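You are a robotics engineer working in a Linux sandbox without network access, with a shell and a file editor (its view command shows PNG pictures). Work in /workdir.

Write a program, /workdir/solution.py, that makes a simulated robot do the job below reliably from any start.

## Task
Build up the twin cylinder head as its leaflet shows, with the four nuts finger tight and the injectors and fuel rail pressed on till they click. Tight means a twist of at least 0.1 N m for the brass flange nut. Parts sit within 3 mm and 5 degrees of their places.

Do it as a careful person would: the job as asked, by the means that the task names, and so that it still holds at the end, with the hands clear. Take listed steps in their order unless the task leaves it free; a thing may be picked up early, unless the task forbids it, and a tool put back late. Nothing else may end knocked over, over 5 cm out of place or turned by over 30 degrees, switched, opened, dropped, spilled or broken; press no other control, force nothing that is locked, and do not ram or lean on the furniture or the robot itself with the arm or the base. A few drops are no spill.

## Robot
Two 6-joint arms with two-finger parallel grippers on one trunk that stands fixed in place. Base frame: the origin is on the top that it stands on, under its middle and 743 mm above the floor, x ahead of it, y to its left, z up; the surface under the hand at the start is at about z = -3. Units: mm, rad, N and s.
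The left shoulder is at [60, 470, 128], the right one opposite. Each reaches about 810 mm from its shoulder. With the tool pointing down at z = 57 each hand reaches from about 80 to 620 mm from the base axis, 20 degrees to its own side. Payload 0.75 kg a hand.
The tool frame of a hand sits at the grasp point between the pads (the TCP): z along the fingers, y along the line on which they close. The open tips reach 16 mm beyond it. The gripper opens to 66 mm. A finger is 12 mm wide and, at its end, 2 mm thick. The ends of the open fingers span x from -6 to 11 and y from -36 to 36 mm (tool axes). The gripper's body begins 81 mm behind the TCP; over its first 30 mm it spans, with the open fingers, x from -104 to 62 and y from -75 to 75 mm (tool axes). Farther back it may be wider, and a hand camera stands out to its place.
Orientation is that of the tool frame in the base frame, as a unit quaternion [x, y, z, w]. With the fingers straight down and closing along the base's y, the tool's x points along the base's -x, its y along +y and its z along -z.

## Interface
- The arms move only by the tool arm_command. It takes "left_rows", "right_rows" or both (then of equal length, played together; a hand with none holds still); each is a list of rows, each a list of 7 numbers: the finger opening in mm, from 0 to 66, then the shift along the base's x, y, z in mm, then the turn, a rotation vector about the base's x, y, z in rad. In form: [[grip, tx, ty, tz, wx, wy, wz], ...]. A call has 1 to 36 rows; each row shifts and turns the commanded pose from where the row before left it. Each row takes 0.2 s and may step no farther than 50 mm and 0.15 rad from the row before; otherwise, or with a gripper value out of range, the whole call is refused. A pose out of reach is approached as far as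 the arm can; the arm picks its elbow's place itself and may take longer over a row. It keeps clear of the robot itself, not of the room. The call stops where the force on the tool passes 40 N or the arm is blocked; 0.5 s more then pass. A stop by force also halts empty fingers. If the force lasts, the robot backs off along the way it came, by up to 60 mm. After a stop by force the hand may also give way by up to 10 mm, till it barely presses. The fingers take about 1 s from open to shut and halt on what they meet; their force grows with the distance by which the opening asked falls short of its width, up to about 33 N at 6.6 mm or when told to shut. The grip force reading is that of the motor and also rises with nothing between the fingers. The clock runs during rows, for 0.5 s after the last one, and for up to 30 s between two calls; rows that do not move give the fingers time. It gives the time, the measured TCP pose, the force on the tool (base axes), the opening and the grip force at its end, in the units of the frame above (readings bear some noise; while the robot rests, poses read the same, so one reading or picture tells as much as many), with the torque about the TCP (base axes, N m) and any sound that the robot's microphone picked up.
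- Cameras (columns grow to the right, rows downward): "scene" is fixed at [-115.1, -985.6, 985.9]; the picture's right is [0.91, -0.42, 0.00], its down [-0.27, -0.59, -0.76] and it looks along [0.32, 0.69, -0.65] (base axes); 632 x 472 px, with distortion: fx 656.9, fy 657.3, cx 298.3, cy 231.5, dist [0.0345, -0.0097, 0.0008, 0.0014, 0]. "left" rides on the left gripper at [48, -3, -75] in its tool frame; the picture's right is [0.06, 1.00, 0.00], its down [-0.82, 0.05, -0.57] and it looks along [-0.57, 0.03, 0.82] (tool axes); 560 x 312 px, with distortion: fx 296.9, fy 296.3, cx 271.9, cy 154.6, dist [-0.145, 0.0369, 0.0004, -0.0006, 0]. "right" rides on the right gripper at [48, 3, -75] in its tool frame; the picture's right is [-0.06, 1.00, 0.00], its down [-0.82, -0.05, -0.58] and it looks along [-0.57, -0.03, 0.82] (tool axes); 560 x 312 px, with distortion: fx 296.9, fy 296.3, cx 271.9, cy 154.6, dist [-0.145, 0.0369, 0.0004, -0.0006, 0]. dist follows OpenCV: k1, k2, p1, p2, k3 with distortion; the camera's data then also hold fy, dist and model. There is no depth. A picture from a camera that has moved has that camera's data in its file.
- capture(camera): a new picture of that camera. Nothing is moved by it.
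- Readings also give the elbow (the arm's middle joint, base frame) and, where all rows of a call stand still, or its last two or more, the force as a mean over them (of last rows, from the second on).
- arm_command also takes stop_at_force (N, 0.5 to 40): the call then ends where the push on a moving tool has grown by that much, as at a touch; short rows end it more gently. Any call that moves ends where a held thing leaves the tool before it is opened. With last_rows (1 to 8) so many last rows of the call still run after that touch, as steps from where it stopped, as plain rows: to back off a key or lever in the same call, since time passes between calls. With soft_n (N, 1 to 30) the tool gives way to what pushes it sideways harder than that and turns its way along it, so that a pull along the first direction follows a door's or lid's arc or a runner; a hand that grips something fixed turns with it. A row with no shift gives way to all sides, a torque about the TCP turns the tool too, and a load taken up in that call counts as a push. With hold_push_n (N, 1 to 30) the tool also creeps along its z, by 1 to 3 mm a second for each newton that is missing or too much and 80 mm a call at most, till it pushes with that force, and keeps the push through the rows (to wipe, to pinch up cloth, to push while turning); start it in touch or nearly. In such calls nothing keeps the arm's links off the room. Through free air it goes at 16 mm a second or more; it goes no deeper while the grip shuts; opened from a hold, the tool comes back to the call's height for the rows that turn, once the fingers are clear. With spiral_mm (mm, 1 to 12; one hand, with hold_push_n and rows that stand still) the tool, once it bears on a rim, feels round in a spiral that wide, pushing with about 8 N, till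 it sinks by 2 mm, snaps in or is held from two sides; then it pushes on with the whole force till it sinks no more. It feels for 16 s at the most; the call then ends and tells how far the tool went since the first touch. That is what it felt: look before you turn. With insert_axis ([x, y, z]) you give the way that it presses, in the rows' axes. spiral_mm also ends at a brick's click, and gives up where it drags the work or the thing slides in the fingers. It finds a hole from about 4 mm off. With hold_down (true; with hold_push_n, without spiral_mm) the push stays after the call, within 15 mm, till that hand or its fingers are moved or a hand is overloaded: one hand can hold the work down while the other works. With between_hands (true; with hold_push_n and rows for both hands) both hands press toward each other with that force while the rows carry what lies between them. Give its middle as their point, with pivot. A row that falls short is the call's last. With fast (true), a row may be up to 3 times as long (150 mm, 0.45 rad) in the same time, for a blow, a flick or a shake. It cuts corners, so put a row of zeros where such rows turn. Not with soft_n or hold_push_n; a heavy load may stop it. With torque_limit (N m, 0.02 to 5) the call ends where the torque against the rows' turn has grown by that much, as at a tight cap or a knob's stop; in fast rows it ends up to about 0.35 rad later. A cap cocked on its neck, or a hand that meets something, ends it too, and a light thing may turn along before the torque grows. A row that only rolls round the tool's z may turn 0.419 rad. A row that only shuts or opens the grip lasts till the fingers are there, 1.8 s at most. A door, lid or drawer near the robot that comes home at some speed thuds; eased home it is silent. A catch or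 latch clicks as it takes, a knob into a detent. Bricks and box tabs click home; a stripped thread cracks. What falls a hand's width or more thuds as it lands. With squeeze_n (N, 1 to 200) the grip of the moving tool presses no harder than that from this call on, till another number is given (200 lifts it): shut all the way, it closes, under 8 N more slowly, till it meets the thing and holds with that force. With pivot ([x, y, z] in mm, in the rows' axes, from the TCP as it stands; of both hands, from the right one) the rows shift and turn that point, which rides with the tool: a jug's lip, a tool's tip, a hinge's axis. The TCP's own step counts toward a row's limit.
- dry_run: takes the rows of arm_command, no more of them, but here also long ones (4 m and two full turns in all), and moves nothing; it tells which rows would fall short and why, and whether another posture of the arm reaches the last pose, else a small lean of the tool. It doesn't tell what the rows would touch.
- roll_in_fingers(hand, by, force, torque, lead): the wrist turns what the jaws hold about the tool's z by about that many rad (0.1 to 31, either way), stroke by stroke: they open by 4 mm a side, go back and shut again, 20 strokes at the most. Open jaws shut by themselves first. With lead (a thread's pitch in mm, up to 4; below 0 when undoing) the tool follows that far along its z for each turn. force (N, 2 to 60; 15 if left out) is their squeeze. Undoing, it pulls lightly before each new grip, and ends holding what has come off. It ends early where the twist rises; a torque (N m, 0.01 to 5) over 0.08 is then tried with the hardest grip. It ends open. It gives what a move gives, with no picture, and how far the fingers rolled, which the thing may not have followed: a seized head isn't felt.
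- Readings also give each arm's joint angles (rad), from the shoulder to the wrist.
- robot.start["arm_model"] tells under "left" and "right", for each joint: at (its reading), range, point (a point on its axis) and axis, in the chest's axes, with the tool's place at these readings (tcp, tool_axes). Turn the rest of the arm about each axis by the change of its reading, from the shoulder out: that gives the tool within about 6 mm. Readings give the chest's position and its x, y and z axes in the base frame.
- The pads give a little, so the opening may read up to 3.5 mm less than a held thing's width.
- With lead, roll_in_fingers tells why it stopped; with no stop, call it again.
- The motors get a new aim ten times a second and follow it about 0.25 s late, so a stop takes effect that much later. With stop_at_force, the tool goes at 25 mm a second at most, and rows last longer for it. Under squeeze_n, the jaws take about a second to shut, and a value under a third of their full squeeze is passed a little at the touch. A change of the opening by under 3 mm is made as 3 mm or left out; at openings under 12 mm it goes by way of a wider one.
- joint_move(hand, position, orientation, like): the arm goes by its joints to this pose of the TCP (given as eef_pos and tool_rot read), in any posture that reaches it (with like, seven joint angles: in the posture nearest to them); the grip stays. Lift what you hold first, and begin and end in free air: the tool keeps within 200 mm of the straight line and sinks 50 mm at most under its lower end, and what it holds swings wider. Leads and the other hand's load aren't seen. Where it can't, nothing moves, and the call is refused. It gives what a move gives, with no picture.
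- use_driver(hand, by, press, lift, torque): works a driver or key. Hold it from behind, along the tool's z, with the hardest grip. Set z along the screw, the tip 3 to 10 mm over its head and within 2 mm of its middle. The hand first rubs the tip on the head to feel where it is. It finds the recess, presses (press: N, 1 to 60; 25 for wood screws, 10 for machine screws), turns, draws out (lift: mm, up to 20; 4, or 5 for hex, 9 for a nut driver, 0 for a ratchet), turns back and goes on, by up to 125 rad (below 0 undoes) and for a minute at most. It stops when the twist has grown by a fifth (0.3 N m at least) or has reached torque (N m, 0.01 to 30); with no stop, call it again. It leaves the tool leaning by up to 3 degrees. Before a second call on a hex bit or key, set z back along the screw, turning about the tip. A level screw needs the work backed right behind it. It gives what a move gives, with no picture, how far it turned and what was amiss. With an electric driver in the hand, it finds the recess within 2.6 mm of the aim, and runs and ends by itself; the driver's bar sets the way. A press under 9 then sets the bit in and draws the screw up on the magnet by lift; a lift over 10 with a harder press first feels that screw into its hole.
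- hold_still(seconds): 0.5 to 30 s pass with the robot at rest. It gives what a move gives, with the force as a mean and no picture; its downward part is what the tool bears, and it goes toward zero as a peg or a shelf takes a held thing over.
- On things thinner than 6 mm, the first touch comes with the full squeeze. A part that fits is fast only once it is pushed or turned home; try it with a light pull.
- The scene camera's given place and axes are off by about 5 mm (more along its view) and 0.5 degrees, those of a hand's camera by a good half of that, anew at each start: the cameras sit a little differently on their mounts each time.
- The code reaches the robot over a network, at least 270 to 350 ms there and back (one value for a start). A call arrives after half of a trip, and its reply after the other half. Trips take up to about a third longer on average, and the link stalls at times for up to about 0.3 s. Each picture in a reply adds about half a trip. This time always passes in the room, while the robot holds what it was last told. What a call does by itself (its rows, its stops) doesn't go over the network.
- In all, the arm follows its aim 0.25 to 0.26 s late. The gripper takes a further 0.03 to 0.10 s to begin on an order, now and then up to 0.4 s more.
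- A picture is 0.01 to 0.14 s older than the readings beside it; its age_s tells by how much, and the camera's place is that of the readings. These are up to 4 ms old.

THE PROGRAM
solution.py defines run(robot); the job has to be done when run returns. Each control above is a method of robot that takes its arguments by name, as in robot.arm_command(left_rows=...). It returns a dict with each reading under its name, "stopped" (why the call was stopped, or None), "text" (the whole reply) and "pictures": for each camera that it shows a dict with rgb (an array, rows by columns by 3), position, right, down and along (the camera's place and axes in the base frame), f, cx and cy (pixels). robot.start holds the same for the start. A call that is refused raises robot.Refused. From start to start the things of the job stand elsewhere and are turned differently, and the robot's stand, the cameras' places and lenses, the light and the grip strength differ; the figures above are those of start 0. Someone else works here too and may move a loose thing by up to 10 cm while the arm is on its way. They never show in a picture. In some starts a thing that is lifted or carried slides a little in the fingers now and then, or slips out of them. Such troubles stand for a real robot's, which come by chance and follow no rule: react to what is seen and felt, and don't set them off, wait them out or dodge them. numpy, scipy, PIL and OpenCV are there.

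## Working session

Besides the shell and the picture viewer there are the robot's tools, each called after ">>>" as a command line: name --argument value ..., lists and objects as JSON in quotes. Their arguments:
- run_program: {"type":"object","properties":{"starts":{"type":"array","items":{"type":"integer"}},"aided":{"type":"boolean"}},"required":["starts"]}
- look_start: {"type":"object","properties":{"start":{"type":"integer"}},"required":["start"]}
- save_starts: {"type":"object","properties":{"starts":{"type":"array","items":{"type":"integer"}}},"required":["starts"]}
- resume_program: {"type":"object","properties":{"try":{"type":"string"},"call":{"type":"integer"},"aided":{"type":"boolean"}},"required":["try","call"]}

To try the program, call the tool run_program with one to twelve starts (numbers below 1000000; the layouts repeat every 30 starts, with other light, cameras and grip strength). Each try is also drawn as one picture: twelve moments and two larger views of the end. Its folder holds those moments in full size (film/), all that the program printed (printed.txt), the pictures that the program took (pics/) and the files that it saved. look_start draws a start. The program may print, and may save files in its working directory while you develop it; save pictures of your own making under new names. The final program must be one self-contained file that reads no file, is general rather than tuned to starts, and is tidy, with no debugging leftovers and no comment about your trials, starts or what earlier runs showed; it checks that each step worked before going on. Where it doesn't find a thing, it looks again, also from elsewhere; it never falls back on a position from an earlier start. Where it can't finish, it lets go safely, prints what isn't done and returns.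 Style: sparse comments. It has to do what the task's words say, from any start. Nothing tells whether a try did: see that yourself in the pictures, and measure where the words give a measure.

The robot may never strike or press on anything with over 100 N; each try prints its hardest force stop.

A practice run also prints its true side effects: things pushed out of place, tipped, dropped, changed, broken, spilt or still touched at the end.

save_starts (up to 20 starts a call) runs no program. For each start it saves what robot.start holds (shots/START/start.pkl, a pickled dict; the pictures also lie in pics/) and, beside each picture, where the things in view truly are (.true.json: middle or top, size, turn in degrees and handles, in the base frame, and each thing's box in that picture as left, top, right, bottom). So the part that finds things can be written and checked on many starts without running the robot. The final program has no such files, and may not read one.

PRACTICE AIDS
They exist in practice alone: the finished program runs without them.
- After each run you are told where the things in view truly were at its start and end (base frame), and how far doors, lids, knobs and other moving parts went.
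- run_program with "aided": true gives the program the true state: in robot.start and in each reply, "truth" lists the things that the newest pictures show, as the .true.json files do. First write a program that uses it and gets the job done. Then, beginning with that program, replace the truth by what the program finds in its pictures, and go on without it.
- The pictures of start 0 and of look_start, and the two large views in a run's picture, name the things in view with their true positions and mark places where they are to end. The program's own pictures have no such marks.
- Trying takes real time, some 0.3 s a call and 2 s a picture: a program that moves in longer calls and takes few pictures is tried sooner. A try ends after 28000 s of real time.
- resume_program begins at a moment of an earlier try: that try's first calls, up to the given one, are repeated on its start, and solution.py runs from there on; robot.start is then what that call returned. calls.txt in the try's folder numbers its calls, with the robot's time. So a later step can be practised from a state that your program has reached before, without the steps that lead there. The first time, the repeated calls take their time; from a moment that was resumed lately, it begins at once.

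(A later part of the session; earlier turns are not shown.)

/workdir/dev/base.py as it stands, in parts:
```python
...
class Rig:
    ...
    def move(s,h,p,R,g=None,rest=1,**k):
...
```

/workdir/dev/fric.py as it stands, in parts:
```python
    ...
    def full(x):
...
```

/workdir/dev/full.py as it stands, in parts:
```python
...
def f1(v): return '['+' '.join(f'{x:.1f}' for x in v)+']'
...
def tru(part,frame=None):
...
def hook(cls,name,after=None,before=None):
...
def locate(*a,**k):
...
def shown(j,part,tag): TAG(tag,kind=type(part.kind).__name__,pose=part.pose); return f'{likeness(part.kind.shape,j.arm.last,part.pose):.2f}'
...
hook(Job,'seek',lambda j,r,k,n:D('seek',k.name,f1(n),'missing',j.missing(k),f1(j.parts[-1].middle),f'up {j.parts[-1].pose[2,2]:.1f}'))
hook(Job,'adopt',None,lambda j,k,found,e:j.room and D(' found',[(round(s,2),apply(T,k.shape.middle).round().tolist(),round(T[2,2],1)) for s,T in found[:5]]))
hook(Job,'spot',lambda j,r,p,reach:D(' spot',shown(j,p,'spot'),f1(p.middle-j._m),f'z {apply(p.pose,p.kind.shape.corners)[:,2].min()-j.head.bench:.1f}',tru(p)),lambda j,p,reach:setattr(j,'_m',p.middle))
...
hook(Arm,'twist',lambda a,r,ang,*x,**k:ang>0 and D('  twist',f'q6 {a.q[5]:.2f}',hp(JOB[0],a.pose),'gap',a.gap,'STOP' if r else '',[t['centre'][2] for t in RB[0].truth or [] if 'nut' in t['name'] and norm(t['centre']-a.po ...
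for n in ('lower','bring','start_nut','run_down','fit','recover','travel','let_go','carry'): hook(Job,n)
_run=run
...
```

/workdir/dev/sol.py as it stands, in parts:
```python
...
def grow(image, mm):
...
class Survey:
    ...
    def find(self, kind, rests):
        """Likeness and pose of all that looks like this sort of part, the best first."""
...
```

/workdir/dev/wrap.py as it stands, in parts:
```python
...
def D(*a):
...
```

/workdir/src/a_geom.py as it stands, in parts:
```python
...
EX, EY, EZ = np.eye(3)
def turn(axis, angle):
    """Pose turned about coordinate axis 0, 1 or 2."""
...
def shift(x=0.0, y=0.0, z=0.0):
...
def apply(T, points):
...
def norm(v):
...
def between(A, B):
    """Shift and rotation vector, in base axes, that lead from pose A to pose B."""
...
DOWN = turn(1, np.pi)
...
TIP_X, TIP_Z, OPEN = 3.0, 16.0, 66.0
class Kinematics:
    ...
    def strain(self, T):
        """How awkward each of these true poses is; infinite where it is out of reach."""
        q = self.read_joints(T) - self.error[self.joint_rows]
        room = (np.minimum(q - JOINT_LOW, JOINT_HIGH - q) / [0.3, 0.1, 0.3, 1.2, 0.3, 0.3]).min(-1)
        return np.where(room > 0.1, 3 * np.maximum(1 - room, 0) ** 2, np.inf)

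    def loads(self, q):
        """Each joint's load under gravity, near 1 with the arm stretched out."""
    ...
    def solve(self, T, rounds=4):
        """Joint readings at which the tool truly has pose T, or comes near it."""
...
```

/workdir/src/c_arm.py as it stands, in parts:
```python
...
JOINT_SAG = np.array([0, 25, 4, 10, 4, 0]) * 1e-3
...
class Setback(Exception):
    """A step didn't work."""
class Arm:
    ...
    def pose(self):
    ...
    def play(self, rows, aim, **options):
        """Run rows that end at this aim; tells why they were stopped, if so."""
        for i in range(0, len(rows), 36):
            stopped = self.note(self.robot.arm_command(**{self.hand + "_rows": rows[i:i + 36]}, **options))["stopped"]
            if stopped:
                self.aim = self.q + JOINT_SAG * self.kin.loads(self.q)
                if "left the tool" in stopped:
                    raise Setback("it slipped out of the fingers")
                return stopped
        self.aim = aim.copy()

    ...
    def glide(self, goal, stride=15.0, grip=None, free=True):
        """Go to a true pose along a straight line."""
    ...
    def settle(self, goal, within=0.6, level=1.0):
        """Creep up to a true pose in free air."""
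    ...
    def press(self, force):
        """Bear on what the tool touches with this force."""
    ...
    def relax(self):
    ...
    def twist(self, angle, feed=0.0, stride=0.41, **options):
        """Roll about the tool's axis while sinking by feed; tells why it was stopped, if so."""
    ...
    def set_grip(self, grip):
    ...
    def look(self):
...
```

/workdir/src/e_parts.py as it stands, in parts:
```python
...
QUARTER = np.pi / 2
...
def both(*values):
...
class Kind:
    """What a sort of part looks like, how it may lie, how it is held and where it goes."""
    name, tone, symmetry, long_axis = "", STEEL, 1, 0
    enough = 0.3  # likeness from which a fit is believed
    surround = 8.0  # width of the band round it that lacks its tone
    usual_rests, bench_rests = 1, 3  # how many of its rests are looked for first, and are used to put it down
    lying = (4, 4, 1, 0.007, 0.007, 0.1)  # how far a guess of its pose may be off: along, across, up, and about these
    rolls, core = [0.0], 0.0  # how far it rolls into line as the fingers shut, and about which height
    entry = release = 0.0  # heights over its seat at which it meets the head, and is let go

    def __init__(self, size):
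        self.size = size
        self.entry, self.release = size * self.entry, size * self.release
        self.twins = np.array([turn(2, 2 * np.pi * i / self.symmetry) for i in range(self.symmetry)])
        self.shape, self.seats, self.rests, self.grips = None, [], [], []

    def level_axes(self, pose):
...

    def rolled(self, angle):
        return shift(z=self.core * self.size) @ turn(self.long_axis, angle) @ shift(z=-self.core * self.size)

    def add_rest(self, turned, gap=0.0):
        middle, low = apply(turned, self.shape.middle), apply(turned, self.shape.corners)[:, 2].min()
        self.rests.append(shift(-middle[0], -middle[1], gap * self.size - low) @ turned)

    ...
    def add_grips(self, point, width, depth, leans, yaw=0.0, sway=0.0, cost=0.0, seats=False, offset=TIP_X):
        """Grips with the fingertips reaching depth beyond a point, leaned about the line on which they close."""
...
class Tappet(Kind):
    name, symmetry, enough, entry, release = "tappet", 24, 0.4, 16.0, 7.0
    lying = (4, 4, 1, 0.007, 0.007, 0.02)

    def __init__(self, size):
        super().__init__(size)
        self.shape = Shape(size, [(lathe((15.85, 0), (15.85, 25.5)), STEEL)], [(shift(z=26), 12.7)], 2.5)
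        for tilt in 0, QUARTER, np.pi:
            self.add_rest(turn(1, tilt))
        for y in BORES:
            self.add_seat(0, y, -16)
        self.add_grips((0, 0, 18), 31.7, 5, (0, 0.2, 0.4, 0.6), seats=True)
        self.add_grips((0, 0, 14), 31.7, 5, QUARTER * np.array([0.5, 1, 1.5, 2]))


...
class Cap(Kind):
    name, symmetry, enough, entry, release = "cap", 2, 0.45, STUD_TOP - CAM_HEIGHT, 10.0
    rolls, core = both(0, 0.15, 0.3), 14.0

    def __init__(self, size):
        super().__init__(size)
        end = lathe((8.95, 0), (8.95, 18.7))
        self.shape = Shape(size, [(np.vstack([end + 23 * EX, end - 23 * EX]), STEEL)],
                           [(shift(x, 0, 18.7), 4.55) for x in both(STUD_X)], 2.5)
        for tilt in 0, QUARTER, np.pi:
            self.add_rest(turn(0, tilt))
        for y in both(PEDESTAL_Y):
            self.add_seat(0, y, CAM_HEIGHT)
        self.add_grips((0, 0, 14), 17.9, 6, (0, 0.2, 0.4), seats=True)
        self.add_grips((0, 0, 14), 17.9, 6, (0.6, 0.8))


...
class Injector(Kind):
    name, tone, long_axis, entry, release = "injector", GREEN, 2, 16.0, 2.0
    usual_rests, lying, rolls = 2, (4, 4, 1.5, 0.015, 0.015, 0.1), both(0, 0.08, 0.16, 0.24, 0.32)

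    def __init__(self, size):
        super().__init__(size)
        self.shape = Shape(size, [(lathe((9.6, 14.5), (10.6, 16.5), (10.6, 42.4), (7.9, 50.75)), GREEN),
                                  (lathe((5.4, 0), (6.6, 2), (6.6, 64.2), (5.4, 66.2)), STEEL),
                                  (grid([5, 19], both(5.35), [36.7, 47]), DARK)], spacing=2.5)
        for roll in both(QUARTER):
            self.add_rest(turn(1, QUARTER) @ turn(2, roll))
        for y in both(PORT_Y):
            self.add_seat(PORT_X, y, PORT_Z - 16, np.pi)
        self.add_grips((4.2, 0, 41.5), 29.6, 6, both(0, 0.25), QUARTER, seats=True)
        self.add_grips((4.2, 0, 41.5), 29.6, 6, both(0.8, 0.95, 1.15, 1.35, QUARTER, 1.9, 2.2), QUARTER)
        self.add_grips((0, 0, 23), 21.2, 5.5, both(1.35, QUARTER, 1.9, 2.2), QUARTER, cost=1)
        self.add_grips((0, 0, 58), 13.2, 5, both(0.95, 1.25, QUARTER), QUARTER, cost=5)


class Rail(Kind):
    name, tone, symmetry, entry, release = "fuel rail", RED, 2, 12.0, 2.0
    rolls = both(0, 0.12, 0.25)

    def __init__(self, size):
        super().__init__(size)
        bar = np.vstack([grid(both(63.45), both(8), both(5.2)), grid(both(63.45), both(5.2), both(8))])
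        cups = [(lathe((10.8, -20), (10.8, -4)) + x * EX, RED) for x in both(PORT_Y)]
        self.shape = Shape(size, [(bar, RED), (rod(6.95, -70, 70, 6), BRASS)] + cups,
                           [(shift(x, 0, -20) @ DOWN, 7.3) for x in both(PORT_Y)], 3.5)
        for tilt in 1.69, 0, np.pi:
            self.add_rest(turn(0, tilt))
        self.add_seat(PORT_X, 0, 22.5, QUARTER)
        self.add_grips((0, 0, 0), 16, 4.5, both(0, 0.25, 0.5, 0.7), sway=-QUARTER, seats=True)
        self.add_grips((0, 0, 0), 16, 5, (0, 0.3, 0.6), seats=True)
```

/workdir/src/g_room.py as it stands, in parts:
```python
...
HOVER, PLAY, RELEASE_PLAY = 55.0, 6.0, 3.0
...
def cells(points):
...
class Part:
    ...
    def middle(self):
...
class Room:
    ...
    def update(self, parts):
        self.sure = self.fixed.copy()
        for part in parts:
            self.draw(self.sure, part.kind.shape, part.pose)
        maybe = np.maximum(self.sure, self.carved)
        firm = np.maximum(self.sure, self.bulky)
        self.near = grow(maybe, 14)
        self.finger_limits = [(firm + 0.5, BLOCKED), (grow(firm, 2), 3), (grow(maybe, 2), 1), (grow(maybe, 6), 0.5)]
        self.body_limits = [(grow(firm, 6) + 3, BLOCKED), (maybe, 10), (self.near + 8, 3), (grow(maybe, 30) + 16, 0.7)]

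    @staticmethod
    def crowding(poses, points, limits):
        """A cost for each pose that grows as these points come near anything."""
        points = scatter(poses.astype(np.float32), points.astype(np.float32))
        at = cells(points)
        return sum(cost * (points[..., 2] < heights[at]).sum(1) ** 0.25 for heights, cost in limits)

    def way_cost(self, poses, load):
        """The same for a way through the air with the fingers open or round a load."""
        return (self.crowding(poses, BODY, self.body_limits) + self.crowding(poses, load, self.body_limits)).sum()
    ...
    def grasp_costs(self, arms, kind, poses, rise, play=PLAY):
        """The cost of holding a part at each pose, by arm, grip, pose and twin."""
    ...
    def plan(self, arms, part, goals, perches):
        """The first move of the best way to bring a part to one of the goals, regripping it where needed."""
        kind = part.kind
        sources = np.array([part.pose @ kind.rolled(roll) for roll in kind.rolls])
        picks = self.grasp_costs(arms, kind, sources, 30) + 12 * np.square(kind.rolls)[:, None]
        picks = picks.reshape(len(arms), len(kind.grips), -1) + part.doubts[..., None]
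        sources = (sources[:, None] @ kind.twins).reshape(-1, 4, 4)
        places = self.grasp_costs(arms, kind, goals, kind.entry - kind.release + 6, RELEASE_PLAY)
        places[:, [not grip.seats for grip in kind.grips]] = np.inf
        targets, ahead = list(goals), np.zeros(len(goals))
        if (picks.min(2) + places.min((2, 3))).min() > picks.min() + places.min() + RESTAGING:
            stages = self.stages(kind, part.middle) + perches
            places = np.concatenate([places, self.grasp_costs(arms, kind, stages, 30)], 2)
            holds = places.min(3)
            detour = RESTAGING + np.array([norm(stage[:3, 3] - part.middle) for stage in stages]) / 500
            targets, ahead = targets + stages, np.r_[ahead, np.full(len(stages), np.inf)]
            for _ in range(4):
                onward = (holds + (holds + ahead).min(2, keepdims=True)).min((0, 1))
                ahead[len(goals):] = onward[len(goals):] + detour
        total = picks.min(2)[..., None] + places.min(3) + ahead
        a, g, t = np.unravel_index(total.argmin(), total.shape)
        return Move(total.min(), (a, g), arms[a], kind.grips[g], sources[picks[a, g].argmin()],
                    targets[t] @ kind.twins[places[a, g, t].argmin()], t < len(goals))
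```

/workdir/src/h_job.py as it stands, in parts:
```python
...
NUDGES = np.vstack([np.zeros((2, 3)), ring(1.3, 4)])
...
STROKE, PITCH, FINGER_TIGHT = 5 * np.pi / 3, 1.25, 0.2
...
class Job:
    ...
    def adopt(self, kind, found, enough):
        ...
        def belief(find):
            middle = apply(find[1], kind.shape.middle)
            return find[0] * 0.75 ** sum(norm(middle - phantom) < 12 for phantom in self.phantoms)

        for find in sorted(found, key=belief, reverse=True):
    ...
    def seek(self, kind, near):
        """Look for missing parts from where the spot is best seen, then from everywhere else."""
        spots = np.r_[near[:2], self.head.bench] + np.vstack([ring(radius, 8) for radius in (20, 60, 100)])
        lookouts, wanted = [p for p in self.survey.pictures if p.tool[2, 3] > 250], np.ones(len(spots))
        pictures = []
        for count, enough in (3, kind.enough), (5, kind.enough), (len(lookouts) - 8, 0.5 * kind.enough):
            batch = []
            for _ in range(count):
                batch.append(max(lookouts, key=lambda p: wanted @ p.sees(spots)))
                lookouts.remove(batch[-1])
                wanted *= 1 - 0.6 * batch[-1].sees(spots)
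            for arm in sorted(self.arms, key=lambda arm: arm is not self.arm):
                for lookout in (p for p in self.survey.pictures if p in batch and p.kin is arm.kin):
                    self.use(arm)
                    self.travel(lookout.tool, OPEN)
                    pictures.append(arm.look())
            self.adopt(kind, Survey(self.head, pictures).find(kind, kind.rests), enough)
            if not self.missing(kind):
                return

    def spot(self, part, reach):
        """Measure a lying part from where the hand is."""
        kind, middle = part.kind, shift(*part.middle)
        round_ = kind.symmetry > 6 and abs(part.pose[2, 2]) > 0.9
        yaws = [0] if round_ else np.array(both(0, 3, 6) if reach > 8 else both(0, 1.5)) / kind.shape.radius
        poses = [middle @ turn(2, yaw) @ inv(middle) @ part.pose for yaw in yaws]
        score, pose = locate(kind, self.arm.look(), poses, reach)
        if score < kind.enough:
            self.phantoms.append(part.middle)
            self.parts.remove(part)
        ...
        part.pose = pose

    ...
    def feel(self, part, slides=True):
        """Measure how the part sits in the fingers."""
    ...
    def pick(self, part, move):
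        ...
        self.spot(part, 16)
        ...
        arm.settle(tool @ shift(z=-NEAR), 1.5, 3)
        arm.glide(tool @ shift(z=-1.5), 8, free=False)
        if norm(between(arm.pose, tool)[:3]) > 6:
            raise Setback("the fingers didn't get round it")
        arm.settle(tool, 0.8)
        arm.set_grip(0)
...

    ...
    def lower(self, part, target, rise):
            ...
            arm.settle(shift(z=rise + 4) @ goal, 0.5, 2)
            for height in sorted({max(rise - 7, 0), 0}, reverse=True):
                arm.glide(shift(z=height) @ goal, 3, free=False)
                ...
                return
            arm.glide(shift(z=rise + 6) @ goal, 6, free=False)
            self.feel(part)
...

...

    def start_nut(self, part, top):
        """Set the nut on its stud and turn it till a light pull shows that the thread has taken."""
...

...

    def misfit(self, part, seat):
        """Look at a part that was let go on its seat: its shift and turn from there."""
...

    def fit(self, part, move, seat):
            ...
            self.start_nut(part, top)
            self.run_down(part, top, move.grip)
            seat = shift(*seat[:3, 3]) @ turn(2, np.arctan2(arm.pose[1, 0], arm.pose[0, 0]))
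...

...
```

```bash
cd /workdir
python3 - <<'EOF'
import re
def sub(f,a,b,n=1):
    s=open(f).read(); assert s.count(a)>=1,(f,a); open(f,'w').write(s.replace(a,b) if n==0 else s.replace(a,b,n))
open('dev/ed.py','w').write('''def sub(f,a,b):
    f='/workdir/'+f; s=open(f).read(); assert s.count(a)==1,(f,s.count(a),a); open(f,'w').write(s.replace(a,b))
def span(f,a,b,new):
    f='/workdir/'+f; s=open(f).read(); assert s.count(a)==1,(f,s.count(a),a); i=s.index(a); j=s.index(b,i+1) if b else len(s); open(f,'w').write(s[:i]+new+s[j:])
''')
import sys; sys.path.insert(0,'dev')
from ed import *
sub('src/a_geom.py','np.where(room > 0.1, 3 * np.maximum(1 - room, 0) ** 2, np.inf)','np.where(room > 0.1, 3 * np.maximum(1 - room, 0) ** 2 + 30 * stretch ** 2, np.inf)')
sub('src/a_geom.py','        return np.where(room > 0.1','        stretch = np.maximum(0.9 - q[..., 2], 0)  # a nearly straight arm holds its height badly\n        return np.where(room > 0.1')
sub('src/c_arm.py','self.aim = self.q + JOINT_SAG * self.kin.loads(self.q)','self.aim = self.q + 0.35 * JOINT_SAG * self.kin.loads(self.q)')
# grips carry their own sway
sub('src/e_parts.py','''    rolls, core = [0.0], 0.0  # how far it rolls into line as the fingers shut, and about which height\n''','')
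span('src/e_parts.py','    def rolled(','    def add_rest','')
sub('src/e_parts.py','    rolls, core = both(0, 0.15, 0.3), 14.0\n','')
sub('src/e_parts.py','''        self.add_grips((0, 0, 14), 17.9, 6, (0, 0.2, 0.4), seats=True)
        self.add_grips((0, 0, 14), 17.9, 6, (0.6, 0.8))
''','''        for sway in both(0, 0.15, 0.3):
            self.add_grips((0, 0, 14), 17.9, 6, (0, 0.2, 0.4), sway=sway, cost=12 * abs(sway), seats=abs(sway) < 0.2)
            self.add_grips((0, 0, 14), 17.9, 6, (0.6, 0.8), sway=sway, cost=4 * abs(sway))
''')
sub('src/e_parts.py','usual_rests, lying, rolls = 2, (4, 4, 1.5, 0.015, 0.015, 0.1), both(0, 0.08, 0.16, 0.24, 0.32)','usual_rests, lying = 2, (4, 4, 1.5, 0.015, 0.015, 0.1)')
sub('src/e_parts.py','''        self.add_grips((4.2, 0, 41.5), 29.6, 6, both(0.8, 0.95, 1.15, 1.35, QUARTER, 1.9, 2.2), QUARTER)
        self.add_grips((0, 0, 23), 21.2, 5.5, both(1.35, QUARTER, 1.9, 2.2), QUARTER, cost=1)
        self.add_grips((0, 0, 58), 13.2, 5, both(0.95, 1.25, QUARTER), QUARTER, cost=5)
''','''        for skew in both(0, 0.15, 0.3):
            self.add_grips((4.2, 0, 41.5), 29.6, 6, both(0.8, 0.95, 1.15, 1.35, QUARTER, 1.9, 2.2), QUARTER + skew,
                           cost=3 * abs(skew))
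            self.add_grips((0, 0, 23), 21.2, 5.5, both(1.35, QUARTER, 1.9, 2.2), QUARTER + skew, cost=1)
            self.add_grips((0, 0, 58), 13.2, 5, both(0.95, 1.25, QUARTER), QUARTER + skew, cost=5)
''')
sub('src/e_parts.py','    rolls = both(0, 0.12, 0.25)\n','')
sub('src/e_parts.py','''        self.add_grips((0, 0, 0), 16, 4.5, both(0, 0.25, 0.5, 0.7), sway=-QUARTER, seats=True)
        self.add_grips((0, 0, 0), 16, 5, (0, 0.3, 0.6), seats=True)
''','''        for sway in both(0, 0.12, 0.24, 0.36):
            cost = 8 * abs(sway)
            self.add_grips((0, 0, 0), 16, 4.5, both(0, 0.25, 0.5, 0.7), sway=sway - QUARTER, cost=cost, seats=True)
            self.add_grips((0, 0, 0), 16, 5, (0, 0.3, 0.6), sway=sway, cost=cost, seats=True)
''')
span('src/g_room.py','        sources = np.array([part.pose @ kind.rolled','        places = self.grasp_costs','''        picks = self.grasp_costs(arms, kind, [part.pose], 30)[:, :, 0] + part.doubts[..., None]
''')
sub('src/g_room.py','sources[picks[a, g].argmin()],','part.pose @ kind.twins[picks[a, g].argmin()],')
# finding again
sub('src/e_parts.py','    usual_rests, bench_rests = 1, 3  # how many of its rests are looked for first, and are used to put it down','    usual_rests, plain_rests, bench_rests = 1, 3, 3  # how many of its rests are common, told apart from afar, and used')
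sub('src/e_parts.py','    lying = (4, 4, 1, 0.007, 0.007, 0.02)\n','    plain_rests, lying = 2, (4, 4, 1, 0.007, 0.007, 0.02)\n')
sub('src/h_job.py','find(kind, kind.rests), enough)','find(kind, kind.rests[:kind.plain_rests]), enough)')
sub('src/h_job.py','''            return find[0] * 0.75 ** sum(norm(middle - phantom) < 12 for phantom in self.phantoms)
''','''            taken = self.room.taken(apply(find[1], kind.shape.faces[:, :3])) if self.room else 0
            return find[0] * (1 - 0.6 * taken) * 0.75 ** sum(norm(middle - phantom) < 12 for phantom in self.phantoms)
''')
sub('src/h_job.py','''        pictures = []
        for count, enough''','''        pictures = []
        self.room.update(self.parts)
        for count, enough''')
sub('src/g_room.py','''        self.near = grow(maybe, 14)
''','''        self.maybe, self.near = maybe, grow(maybe, 14)
''')
sub('src/g_room.py','''    @staticmethod
    def crowding''','''    def taken(self, points):
        """The share of these points that lie where something else is known to be."""
        return np.mean(self.maybe[cells(points)] > self.bench + 3)

    @staticmethod
    def crowding''')
sub('src/h_job.py','        if score < kind.enough:\n','        if score < kind.enough * (0.75 if reach > 8 else 0.4):\n')
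sub('src/h_job.py','''        arm.glide(tool @ shift(z=-1.5), 8, free=False)
        if norm(between(arm.pose, tool)[:3]) > 6:
            raise Setback("the fingers didn't get round it")
''','''        for short in 1.5, 0, -1:
            arm.glide(tool @ shift(z=-short), 8, free=False)
            if norm(between(arm.pose, tool)[:3]) < 5:
                break
        else:
            raise Setback("the fingers didn't get round it")
''')
span('src/h_job.py','            for height in sorted({max(rise - 7, 0), 0}','            arm.glide(shift(z=rise + 6)','''            height, stalls = rise + 4, 0
            while stalls < 2:
                base = goal if height > rise - 2 else shift(z=-height) @ arm.pose
                arm.glide(shift(z=max(min(height, rise) - 7, -1 - 2 * stalls)) @ base, 3, free=False)
                self.feel(part)
                last, height = height, part.middle[2] - apply(target, part.kind.shape.middle)[2]
                if height < 3:
                    return
                stalls += height > min(last, rise) - 1.5
''')
span('src/h_job.py','    def start_nut(','    def misfit(','''    def turn_nut(self, feed, stride=0.41):
        """Turn the nut as far as the wrist goes; True if it resisted."""
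        arm = self.arm
        angle = STROKE / 2 - arm.kin.side * arm.q[5] * -arm.kin.side * -arm.kin.side
        try:
            return bool(arm.twist(angle, feed * angle, stride, torque_limit=FINGER_TIGHT))
        except Setback:
            return True

    def start_nut(self, part, top):
        """Set the nut on its stud and turn it till a light pull shows that the thread has taken."""
        arm = self.arm
        for nudge in NUDGES:
            goal = top @ DOWN
            goal[:3, 3] += nudge - goal[:3, :3] @ self.held[:3, 3]
            arm.glide(shift(z=5) @ goal, 10)
            arm.settle(shift(z=4) @ goal, 0.5, 2)
            arm.glide(shift(z=-2) @ goal, 2, free=False)
            if not arm.twist(STROKE, 1.0, torque_limit=FINGER_TIGHT):
                low = arm.pose[2, 3]
                for _ in range(2):
                    arm.press(5 * EZ)
                if arm.pose[2, 3] < low + 2:
                    arm.relax()
                    return
                arm.glide(shift(z=8) @ arm.pose)
            arm.twist(arm.kin.side * (arm.kin.solve(goal)[5] - arm.aim[5]))
            self.feel(part)
        raise Setback("the thread didn't take")

    def sight_nut(self, part, seat):
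        """See how far down its stud the nut is, and how it is turned."""
        kind = part.kind
        poses = [seat @ shift(z=z) @ turn(2, yaw) for z in np.arange(0, kind.entry + 1, 2) for yaw in np.arange(6) * np.pi / 18]
        score, part.pose = locate(kind, self.arm.look(), poses, 1.5, (0.6, 0.6, 1.5, 0.01, 0.01, 0.1))
        if score < kind.enough:
            self.parts.remove(part)
            raise Setback("the nut came off its stud")

    def run_down(self, part, seat, top, grip):
        """Turn a started nut, stroke by stroke, till it is finger tight twice over."""
        arm, self.held, tight = self.arm, None, 0
        for _ in range(16):
            arm.set_grip(grip.width + 2 * PLAY)
            if tight:
                arm.glide(shift(z=14) @ arm.pose)
            arm.twist(-STROKE / 2 - arm.kin.side * arm.q[5])
            self.sight_nut(part, seat)
            yaw = (between(top, part.pose)[5] + 0.8) % (np.pi / 3) - 0.8
            # Spinning needs the nut on the wrist's axis; tightening needs it in the middle of the pads.
            tool = top @ turn(2, yaw)
            tool[:3, 3] = part.pose[:3, 3]
            tool = tool @ grip.pose @ shift(-TIP_X * tight)
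            if tight:
                arm.glide(shift(z=11) @ tool)
                arm.glide(shift(z=1) @ tool, 6, free=False)
            arm.settle(tool, 0.8, 1.0)
            arm.set_grip(0)
            try:
                angle = 1.5 if tight else STROKE / 2 - arm.kin.side * arm.q[5]
                feed = PITCH * self.head.size * angle / (2 * np.pi)
                tight = tight + 1 if arm.twist(angle, feed, 0.1 if tight else 0.41, torque_limit=FINGER_TIGHT) else 0
            except Setback:
                tight = 1
            if tight == 2:
                return
        raise Setback("the nut didn't come tight")

''')
span('src/h_job.py','    def turn_nut(','    def start_nut(','')
sub('src/h_job.py','self.run_down(part, top, move.grip)','self.run_down(part, seat, top, kind.grips[0])')
sub('dev/full.py',"for n in ('lower',","hook(Job,'sight_nut',lambda j,r,p,s:D(' sight',shown(j,p,'sight'),f1(p.pose[:3,3]-s[:3,3]),f'yaw {np.degrees(np.arctan2(p.pose[1,0],p.pose[0,0]))%60:.0f}',tru(p)))\nfor n in ('lower',")
sub('dev/full.py',"[(round(s,2),apply(T,k.shape.middle).round().tolist(),round(T[2,2],1)) for s,T in found[:5]]","' '.join(f'{s:.2f}@{apply(T,k.shape.middle)[0]:.0f},{apply(T,k.shape.middle)[1]:.0f}/{T[2,2]:.0f}' for s,T in found[:6])")
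EOF
grep -n "def over_stud" -A4 src/h_job.py; python3 dev/build.py dev/full.py; cat dev/tplan.py
```

```text
263:    def over_stud(self, seat, arm):
264-        """Poses of a nut on the tip of its stud with the wrist wound back, upright or leaned a little for reach."""
265-        point = seat[:3, 3] + self.head.size * Nut.entry * EZ
266-        return [arm.posture(point, -arm.kin.side * STROKE / 2, lean) @ DOWN for lean in (0, 0.025, 0.05, 0.075)]
267-
from off import *
import time
KINDS=[Tappet,Camshaft,Cap,Nut,Injector,Rail]
def world(s):
    f=f'/tmp/world{s}.pkl'
    arms,head,pics,truth=quick(s); arms=list(arms.values()); sv=Survey(head,[p for p in pics if p.tag in('start','survey','cal')]); kinds=[K(head.size) for K in KINDS]
    if not os.path.exists(f):
        pickle.dump([sv.find(k,k.rests[:2 if isinstance(k,(Camshaft,Injector)) else 1]) for k in kinds],open(f,'wb'))
    F=pickle.load(open(f,'rb')); parts=[Part(k,T) for k,x in zip(kinds,F) for _,T in x[:len(k.seats)]]
    return arms,head,sv,kinds,parts,F,Room(sv,parts,[a.kin.shoulder for a in arms])
if __name__=='__main__':
  for s in eval(sys.argv[1]):
    arms,head,sv,kinds,parts,F,room=world(s); t0=time.time(); out=[]
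    for k,x in zip(kinds,F):
        n=len(k.seats); o=[f'{k.name[:3]}[{int(100*x[n-1][0])}/{int(100*x[n][0]) if len(x)>n else 0}]']
        for seat in (k.seats[::-1] if k.name=='injector' else k.seats):
            G=head.pose@seat; goals=[shift(z=k.release)@G]; per=[G@turn(2,y) for y in np.arange(1,12)*np.pi/6] if k.name=='injector' else []
            txt=''
            for it in range(4):
                ms=[]
                for p in parts:
                    if p.kind is k and p.seat is None: room.update([q for q in parts if q is not p]); ms.append((room.plan(arms,p,goals,per,0),p))
                m,p=min(ms,key=lambda m:m[0].cost); p.pose=m.target
                txt+=m.arm.hand[0].upper()+(f'{m.cost:.0f}' if it==0 else '')
                if m.seats: break
            p.seat=1; o.append(txt)
        out.append(' '.join(o))
    print(s,' | '.join(out),f'{time.time()-t0:.0f}s',flush=True)
```

>>> run_program --starts '[2,12,29,5,1,17]' --aided true

```text
start 2: the program ran to its end; ended at 1777 s after 1026 calls; force stops 2, the hardest at 40 N; side effects: none; picture: runs/020_start2/film.png
truly, at the start (base frame, mm): shimmed tappet middle [506.0, 406.0, 4.0], turned -123.0 degrees; shimmed tappet middle [182.0, 192.0, 4.0], turned 123.0 degrees; shimmed tappet middle [530.0, 166.0, 4.0], turned -166.0 degrees; shimmed tappet middle [288.0, 217.0, 4.0], turned -100.0 degrees; camshaft middle [437.0, 183.0, 16.0], turned -92.0 degrees; cam bearing cap middle [481.0, -103.0, 0.0], turned 100.0 degrees; cam bearing cap middle [417.0, -26.0, 0.0], turned 157.0 degrees; brass flange nut middle [132.0, -7.0, -3.0], turned 8.0 degrees; brass flange nut middle [171.0, -3.0, -3.0], turned 156.0 degrees; brass flange nut middle [138.0,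 -169.0, -3.0], turned -90.0 degrees; brass flange nut middle [208.0, -137.0, -3.0], turned -141.0 degrees; port injector middle [281.0, -130.0, 0.0], turned 165.0 degrees; port injector middle [576.0, -252.0, 0.0], turned 152.0 degrees; fuel rail middle [174.0, -285.0, 1.0], turned -9.0 degrees; cylinder head leaflet middle [653.0, 16.0, 124.0], turned -95.0 degrees; long lead boot middle [312.0, 527.0, 1.0], turned -5.0 degrees
truly, at the end (base frame, mm): shimmed tappet middle [333.0, 24.0, 68.0], turned 1.0 degrees; shimmed tappet middle [337.0, 65.0, 68.0], turned -68.0 degrees; shimmed tappet middle [340.0, 102.0, 68.0], turned -131.0 degrees; shimmed tappet middle [330.0, -13.0, 68.0], turned -92.0 degrees; camshaft middle [337.0, 65.0, 97.0], turned -95.0 degrees; cam bearing cap middle [344.0, 137.0, 106.0], turned -97.0 degrees; cam bearing cap middle [326.0, -47.0, 106.0], turned 85.0 degrees; brass flange nut middle [321.0, 139.0, 122.0], turned 70.0 degrees; brass flange nut middle [366.0, 135.0, 122.0], turned 150.0 degrees; brass flange nut middle [349.0, -50.0, 122.0], turned 134.0 degrees; brass flange nut middle [304.0, -46.0, 122.0], turned 6.0 degrees; port injector middle [261.0, 91.0, 52.0], turned -97.0 degrees; port injector middle [254.0, 12.0, 52.0], turned -92.0 degrees; fuel rail middle [262.0, 51.0, 87.0], turned 85.0 degrees; long lead boot middle [312.0, 527.0, 1.0], turned -5.0 degrees; long lead boot middle [355.0, 532.0, 1.0], turned -5.0 degrees
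The cylinder head is built up.

start 12: the program ran to its end; ended at 1952 s after 1101 calls; force stops 2, the hardest at 42 N; side effects: none; picture: runs/020_start12/film.png
truly, at the start (base frame, mm): shimmed tappet middle [319.0, 312.0, 8.0], turned -44.0 degrees; shimmed tappet middle [246.0, 346.0, 8.0], turned 11.0 degrees; shimmed tappet middle [476.0, -27.0, 8.0], turned 12.0 degrees; shimmed tappet middle [131.0, 144.0, 8.0], turned -149.0 degrees; camshaft middle [534.0, 342.0, 18.0], turned -87.0 degrees; cam bearing cap middle [258.0, -281.0, 4.0], turned 126.0 degrees; cam bearing cap middle [465.0, -139.0, 4.0], turned 168.0 degrees; brass flange nut middle [442.0, 93.0, 1.0], turned -28.0 degrees; brass flange nut middle [569.0, -381.0, 1.0], turned -136.0 degrees; brass flange nut middle [173.0, 23.0, 1.0], turned 61.0 degrees; brass flange nut middle [331.0, -339.0, 1.0], turned 148.0 degrees; port injector middle [571.0, -312.0, 4.0], turned 120.0 degrees; port injector middle [394.0, -371.0, 4.0], turned 3.0 degrees; fuel rail middle [409.0, -202.0, 5.0], turned 75.0 degrees; cylinder head leaflet middle [638.0, -17.0, 117.0], turned -93.0 degrees; long lead boot middle [293.0, 478.0, 4.0], turned -2.0 degrees
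truly, at the end (base frame, mm): shimmed tappet middle [342.0, -25.0, 74.0], turned -51.0 degrees; shimmed tappet middle [343.0, 18.0, 74.0], turned -125.0 degrees; shimmed tappet middle [344.0, 57.0, 74.0], turned 4.0 degrees; shimmed tappet middle [340.0, -64.0, 74.0], turned 28.0 degrees; camshaft middle [343.0, 16.0, 105.0], turned -92.0 degrees; cam bearing cap middle [346.0, 93.0, 115.0], turned 87.0 degrees; cam bearing cap middle [340.0, -100.0, 115.0], turned -92.0 degrees; brass flange nut middle [316.0, -99.0, 131.0], turned -156.0 degrees; brass flange nut middle [363.0, -101.0, 131.0], turned 141.0 degrees; brass flange nut middle [370.0, 92.0, 131.0], turned -131.0 degrees; brass flange nut middle [322.0, 94.0, 131.0], turned 34.0 degrees; port injector middle [260.0, -41.0, 58.0], turned -95.0 degrees; port injector middle [263.0, 41.0, 58.0], turned -94.0 degrees; fuel rail middle [266.0, 0.0, 96.0], turned 88.0 degrees; long lead boot middle [335.0, 484.0, 4.0], turned -2.0 degrees; long lead boot middle [293.0, 478.0, 4.0], turned -2.0 degrees
The cylinder head is built up.

start 29: the program ran to its end; ended at 587 s after 325 calls; force stops 1, the hardest at 47 N; side effects: none; picture: runs/020_start29/film.png
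truly, at the start (base frame, mm): shimmed tappet middle [382.0, 303.0, 6.0], turned -111.0 degrees; shimmed tappet middle [109.0, 146.0, 6.0], turned 179.0 degrees; shimmed tappet middle [211.0, 212.0, 6.0], turned -28.0 degrees; shimmed tappet middle [519.0, -30.0, 6.0], turned -173.0 degrees; camshaft middle [287.0, 53.0, 15.0], turned -172.0 degrees; cam bearing cap middle [449.0, -288.0, 3.0], turned 18.0 degrees; cam bearing cap middle [478.0, -427.0, 3.0], turned 113.0 degrees; brass flange nut middle [395.0, -348.0, 0.0], turned 176.0 degrees; brass flange nut middle [164.0, -214.0, 0.0], turned 122.0 degrees; brass flange nut middle [607.0, -413.0, 0.0], turned 89.0 degrees; brass flange nut middle [344.0, -456.0, 0.0], turned 114.0 degrees; port injector middle [429.0, -554.0, 3.0], turned 126.0 degrees; port injector middle [344.0, -299.0, 3.0], turned 71.0 degrees; fuel rail middle [698.0, -363.0, 4.0], turned -29.0 degrees; long lead boot middle [261.0, 361.0, 4.0], turned 5.0 degrees; long lead boot middle [178.0, 354.0, 4.0], turned 5.0 degrees
truly, at the end (base frame, mm): shimmed tappet middle [368.0, -90.0, 66.0], turned 152.0 degrees; shimmed tappet middle [375.0, -164.0, 66.0], turned -17.0 degrees; shimmed tappet middle [365.0, -55.0, 66.0], turned -21.0 degrees; shimmed tappet middle [372.0, -129.0, 66.0], turned 102.0 degrees; camshaft middle [287.0, 52.0, 15.0], turned -172.0 degrees; cam bearing cap middle [449.0, -288.0, 3.0], turned 18.0 degrees; cam bearing cap middle [478.0, -427.0, 3.0], turned 113.0 degrees; brass flange nut middle [395.0, -348.0, 0.0], turned 176.0 degrees; brass flange nut middle [164.0, -214.0, 0.0], turned 122.0 degrees; brass flange nut middle [607.0, -413.0, 0.0], turned 89.0 degrees; brass flange nut middle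 [344.0, -456.0, 0.0], turned 114.0 degrees; port injector middle [429.0, -554.0, 3.0], turned 126.0 degrees; port injector middle [344.0, -299.0, 3.0], turned 71.0 degrees; fuel rail middle [698.0, -363.0, 4.0], turned -29.0 degrees; long lead boot middle [302.0, 373.0, 4.0], turned 5.0 degrees; long lead boot middle [261.0, 361.0, 4.0], turned 5.0 degrees
Stopped (camshaft: the fingers didn't get round it). Not fitted: 1 x camshaft, 2 x cap, 4 x nut, 2 x injector, 1 x fuel rail.

start 5: the program ran to its end; ended at 559 s after 295 calls; force stops 1, the hardest at 44 N; side effects: none; picture: runs/020_start5/film.png
truly, at the start (base frame, mm): shimmed tappet middle [340.0, 359.0, 11.0], turned -15.0 degrees; shimmed tappet middle [596.0, 391.0, 11.0], turned 122.0 degrees; shimmed tappet middle [141.0, 110.0, 11.0], turned 55.0 degrees; shimmed tappet middle [657.0, 244.0, 11.0], turned 87.0 degrees; camshaft middle [491.0, 173.0, 21.0], turned 83.0 degrees; cam bearing cap middle [495.0, -21.0, 7.0], turned -62.0 degrees; cam bearing cap middle [383.0, -175.0, 7.0], turned 88.0 degrees; brass flange nut middle [112.0, -18.0, 4.0], turned -117.0 degrees; brass flange nut middle [241.0, -301.0, 4.0], turned -112.0 degrees; brass flange nut middle [430.0, -298.0, 4.0], turned 105.0 degrees; brass flange nut middle [520.0, -237.0, 4.0], turned -49.0 degrees; port injector middle [475.0, -127.0, 7.0], turned 69.0 degrees; port injector middle [318.0, -143.0, 7.0], turned -4.0 degrees; fuel rail middle [106.0, -201.0, 8.0], turned 75.0 degrees; cylinder head leaflet middle [656.0, -22.0, 127.0], turned -90.0 degrees
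truly, at the end (base frame, mm): shimmed tappet middle [335.0, 16.0, 80.0], turned 177.0 degrees; shimmed tappet middle [336.0, 61.0, 80.0], turned 78.0 degrees; shimmed tappet middle [335.0, -25.0, 80.0], turned -6.0 degrees; shimmed tappet middle [336.0, 102.0, 80.0], turned 172.0 degrees; camshaft middle [492.0, 175.0, 21.0], turned 81.0 degrees; cam bearing cap middle [495.0, -21.0, 7.0], turned -62.0 degrees; cam bearing cap middle [383.0, -175.0, 7.0], turned 88.0 degrees; brass flange nut middle [112.0, -18.0, 4.0], turned -117.0 degrees; brass flange nut middle [241.0, -301.0, 4.0], turned -112.0 degrees; brass flange nut middle [430.0, -298.0, 4.0], turned 105.0 degrees; brass flange nut middle [520.0, -237.0, 4.0], turned -49.0 degrees; port injector middle [475.0, -127.0, 7.0], turned 69.0 degrees; port injector middle [318.0, -143.0, 7.0], turned -4.0 degrees; fuel rail middle [106.0, -201.0, 8.0], turned 75.0 degrees; long lead boot middle [316.0, 526.0, 7.0], turned -1.0 degrees; long lead boot middle [274.0, 518.0, 7.0], turned -1.0 degrees
Stopped (camshaft: the arm was blocked). Not fitted: 1 x camshaft, 2 x cap, 4 x nut, 2 x injector, 1 x fuel rail.

start 1: the program ran to its end; ended at 1092 s after 680 calls; force stops 0; side effects: none; picture: runs/020_start1/film.png
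truly, at the start (base frame, mm): shimmed tappet middle [527.0, 321.0, 3.0], turned -158.0 degrees; shimmed tappet middle [200.0, 104.0, 3.0], turned -23.0 degrees; shimmed tappet middle [414.0, 484.0, 3.0], turned -172.0 degrees; shimmed tappet middle [473.0, 175.0, 3.0], turned -23.0 degrees; camshaft middle [396.0, 269.0, 28.0], turned 173.0 degrees; cam bearing cap middle [455.0, 112.0, 0.0], turned -152.0 degrees; cam bearing cap middle [262.0, -254.0, 0.0], turned -16.0 degrees; brass flange nut middle [313.0, -209.0, -3.0], turned 27.0 degrees; brass flange nut middle [359.0, -230.0, -3.0], turned -28.0 degrees; brass flange nut middle [246.0, -184.0, -3.0], turned -65.0 degrees; brass flange nut middle [109.0, 42.0, -3.0], turned 35.0 degrees; port injector middle [359.0, -167.0, 0.0], turned -104.0 degrees; port injector middle [484.0, -10.0, 0.0], turned 106.0 degrees; fuel rail middle [265.0, -348.0, 1.0], turned -12.0 degrees; cylinder head leaflet middle [647.0, 12.0, 133.0], turned -97.0 degrees
truly, at the end (base frame, mm): shimmed tappet middle [323.0, -5.0, 64.0], turned 60.0 degrees; shimmed tappet middle [332.0, 70.0, 64.0], turned -40.0 degrees; shimmed tappet middle [336.0, 104.0, 72.0], turned 180.0 degrees; shimmed tappet middle [327.0, 31.0, 64.0], turned -24.0 degrees; camshaft middle [332.0, 65.0, 98.0], turned -97.0 degrees; cam bearing cap middle [455.0, 112.0, 0.0], turned -152.0 degrees; cam bearing cap middle [262.0, -254.0, 0.0], turned -16.0 degrees; brass flange nut middle [313.0, -209.0, -3.0], turned 27.0 degrees; brass flange nut middle [359.0, -230.0, -3.0], turned -28.0 degrees; brass flange nut middle [246.0, -184.0, -3.0], turned -65.0 degrees; brass flange nut middle [109.0, 42.0, -3.0], turned 35.0 degrees; port injector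 middle [359.0, -167.0, 0.0], turned -104.0 degrees; port injector middle [484.0, -10.0, 0.0], turned 106.0 degrees; fuel rail middle [265.0, -348.0, 1.0], turned -12.0 degrees; long lead boot middle [323.0, 534.0, 1.0], turned -7.0 degrees; long lead boot middle [365.0, 537.0, 1.0], turned -7.0 degrees
Stopped (camshaft: it doesn't sit right). Not fitted: 1 x camshaft, 2 x cap, 4 x nut, 2 x injector, 1 x fuel rail.

start 17: the program ran to its end; ended at 1511 s after 818 calls; force stops 2, the hardest at 40 N; side effects: none; picture: runs/020_start17/film.png
truly, at the start (base frame, mm): shimmed tappet middle [452.0, 95.0, 11.0], turned 86.0 degrees; shimmed tappet middle [395.0, 382.0, 11.0], turned -98.0 degrees; shimmed tappet middle [399.0, 87.0, 11.0], turned 97.0 degrees; shimmed tappet middle [165.0, 288.0, 11.0], turned -3.0 degrees; camshaft middle [360.0, 170.0, 35.0], turned 177.0 degrees; cam bearing cap middle [455.0, -210.0, 7.0], turned -65.0 degrees; brass flange nut middle [99.0, -44.0, 5.0], turned 139.0 degrees; brass flange nut middle [190.0, 29.0, 5.0], turned -29.0 degrees; brass flange nut middle [277.0, -230.0, 5.0], turned 144.0 degrees; brass flange nut middle [280.0, -471.0, 5.0], turned 168.0 degrees; port injector middle [391.0, -51.0, 7.0], turned -13.0 degrees; port injector middle [345.0, -241.0, 7.0], turned 29.0 degrees; fuel rail middle [371.0, -512.0, 8.0], turned 121.0 degrees; cylinder head leaflet middle [626.0, -72.0, 130.0], turned -93.0 degrees
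truly, at the end (base frame, mm): shimmed tappet middle [310.0, 2.0, 71.0], turned 106.0 degrees; shimmed tappet middle [305.0, -72.0, 71.0], turned 142.0 degrees; shimmed tappet middle [308.0, -33.0, 71.0], turned -173.0 degrees; shimmed tappet middle [303.0, -107.0, 71.0], turned -120.0 degrees; camshaft middle [308.0, -33.0, 98.0], turned -93.0 degrees; cam bearing cap middle [312.0, 35.0, 107.0], turned 87.0 degrees; cam bearing cap middle [302.0, -139.0, 107.0], turned 86.0 degrees; brass flange nut middle [290.0, 36.0, 122.0], turned 134.0 degrees; brass flange nut middle [333.0, 33.0, 122.0], turned 150.0 degrees; brass flange nut middle [280.0, -138.0, 122.0], turned -167.0 degrees; brass flange nut middle [322.0, -141.0, 122.0], turned -97.0 degrees; port injector middle [231.0, -85.0, 56.0], turned -92.0 degrees; port injector middle [235.0, -11.0, 56.0], turned -93.0 degrees; fuel rail middle [237.0, -48.0, 90.0], turned 87.0 degrees; long lead boot middle [313.0, 435.0, 9.0], turned -3.0 degrees; long lead boot middle [271.0, 430.0, 9.0], turned -3.0 degrees
The cylinder head is built up.
```

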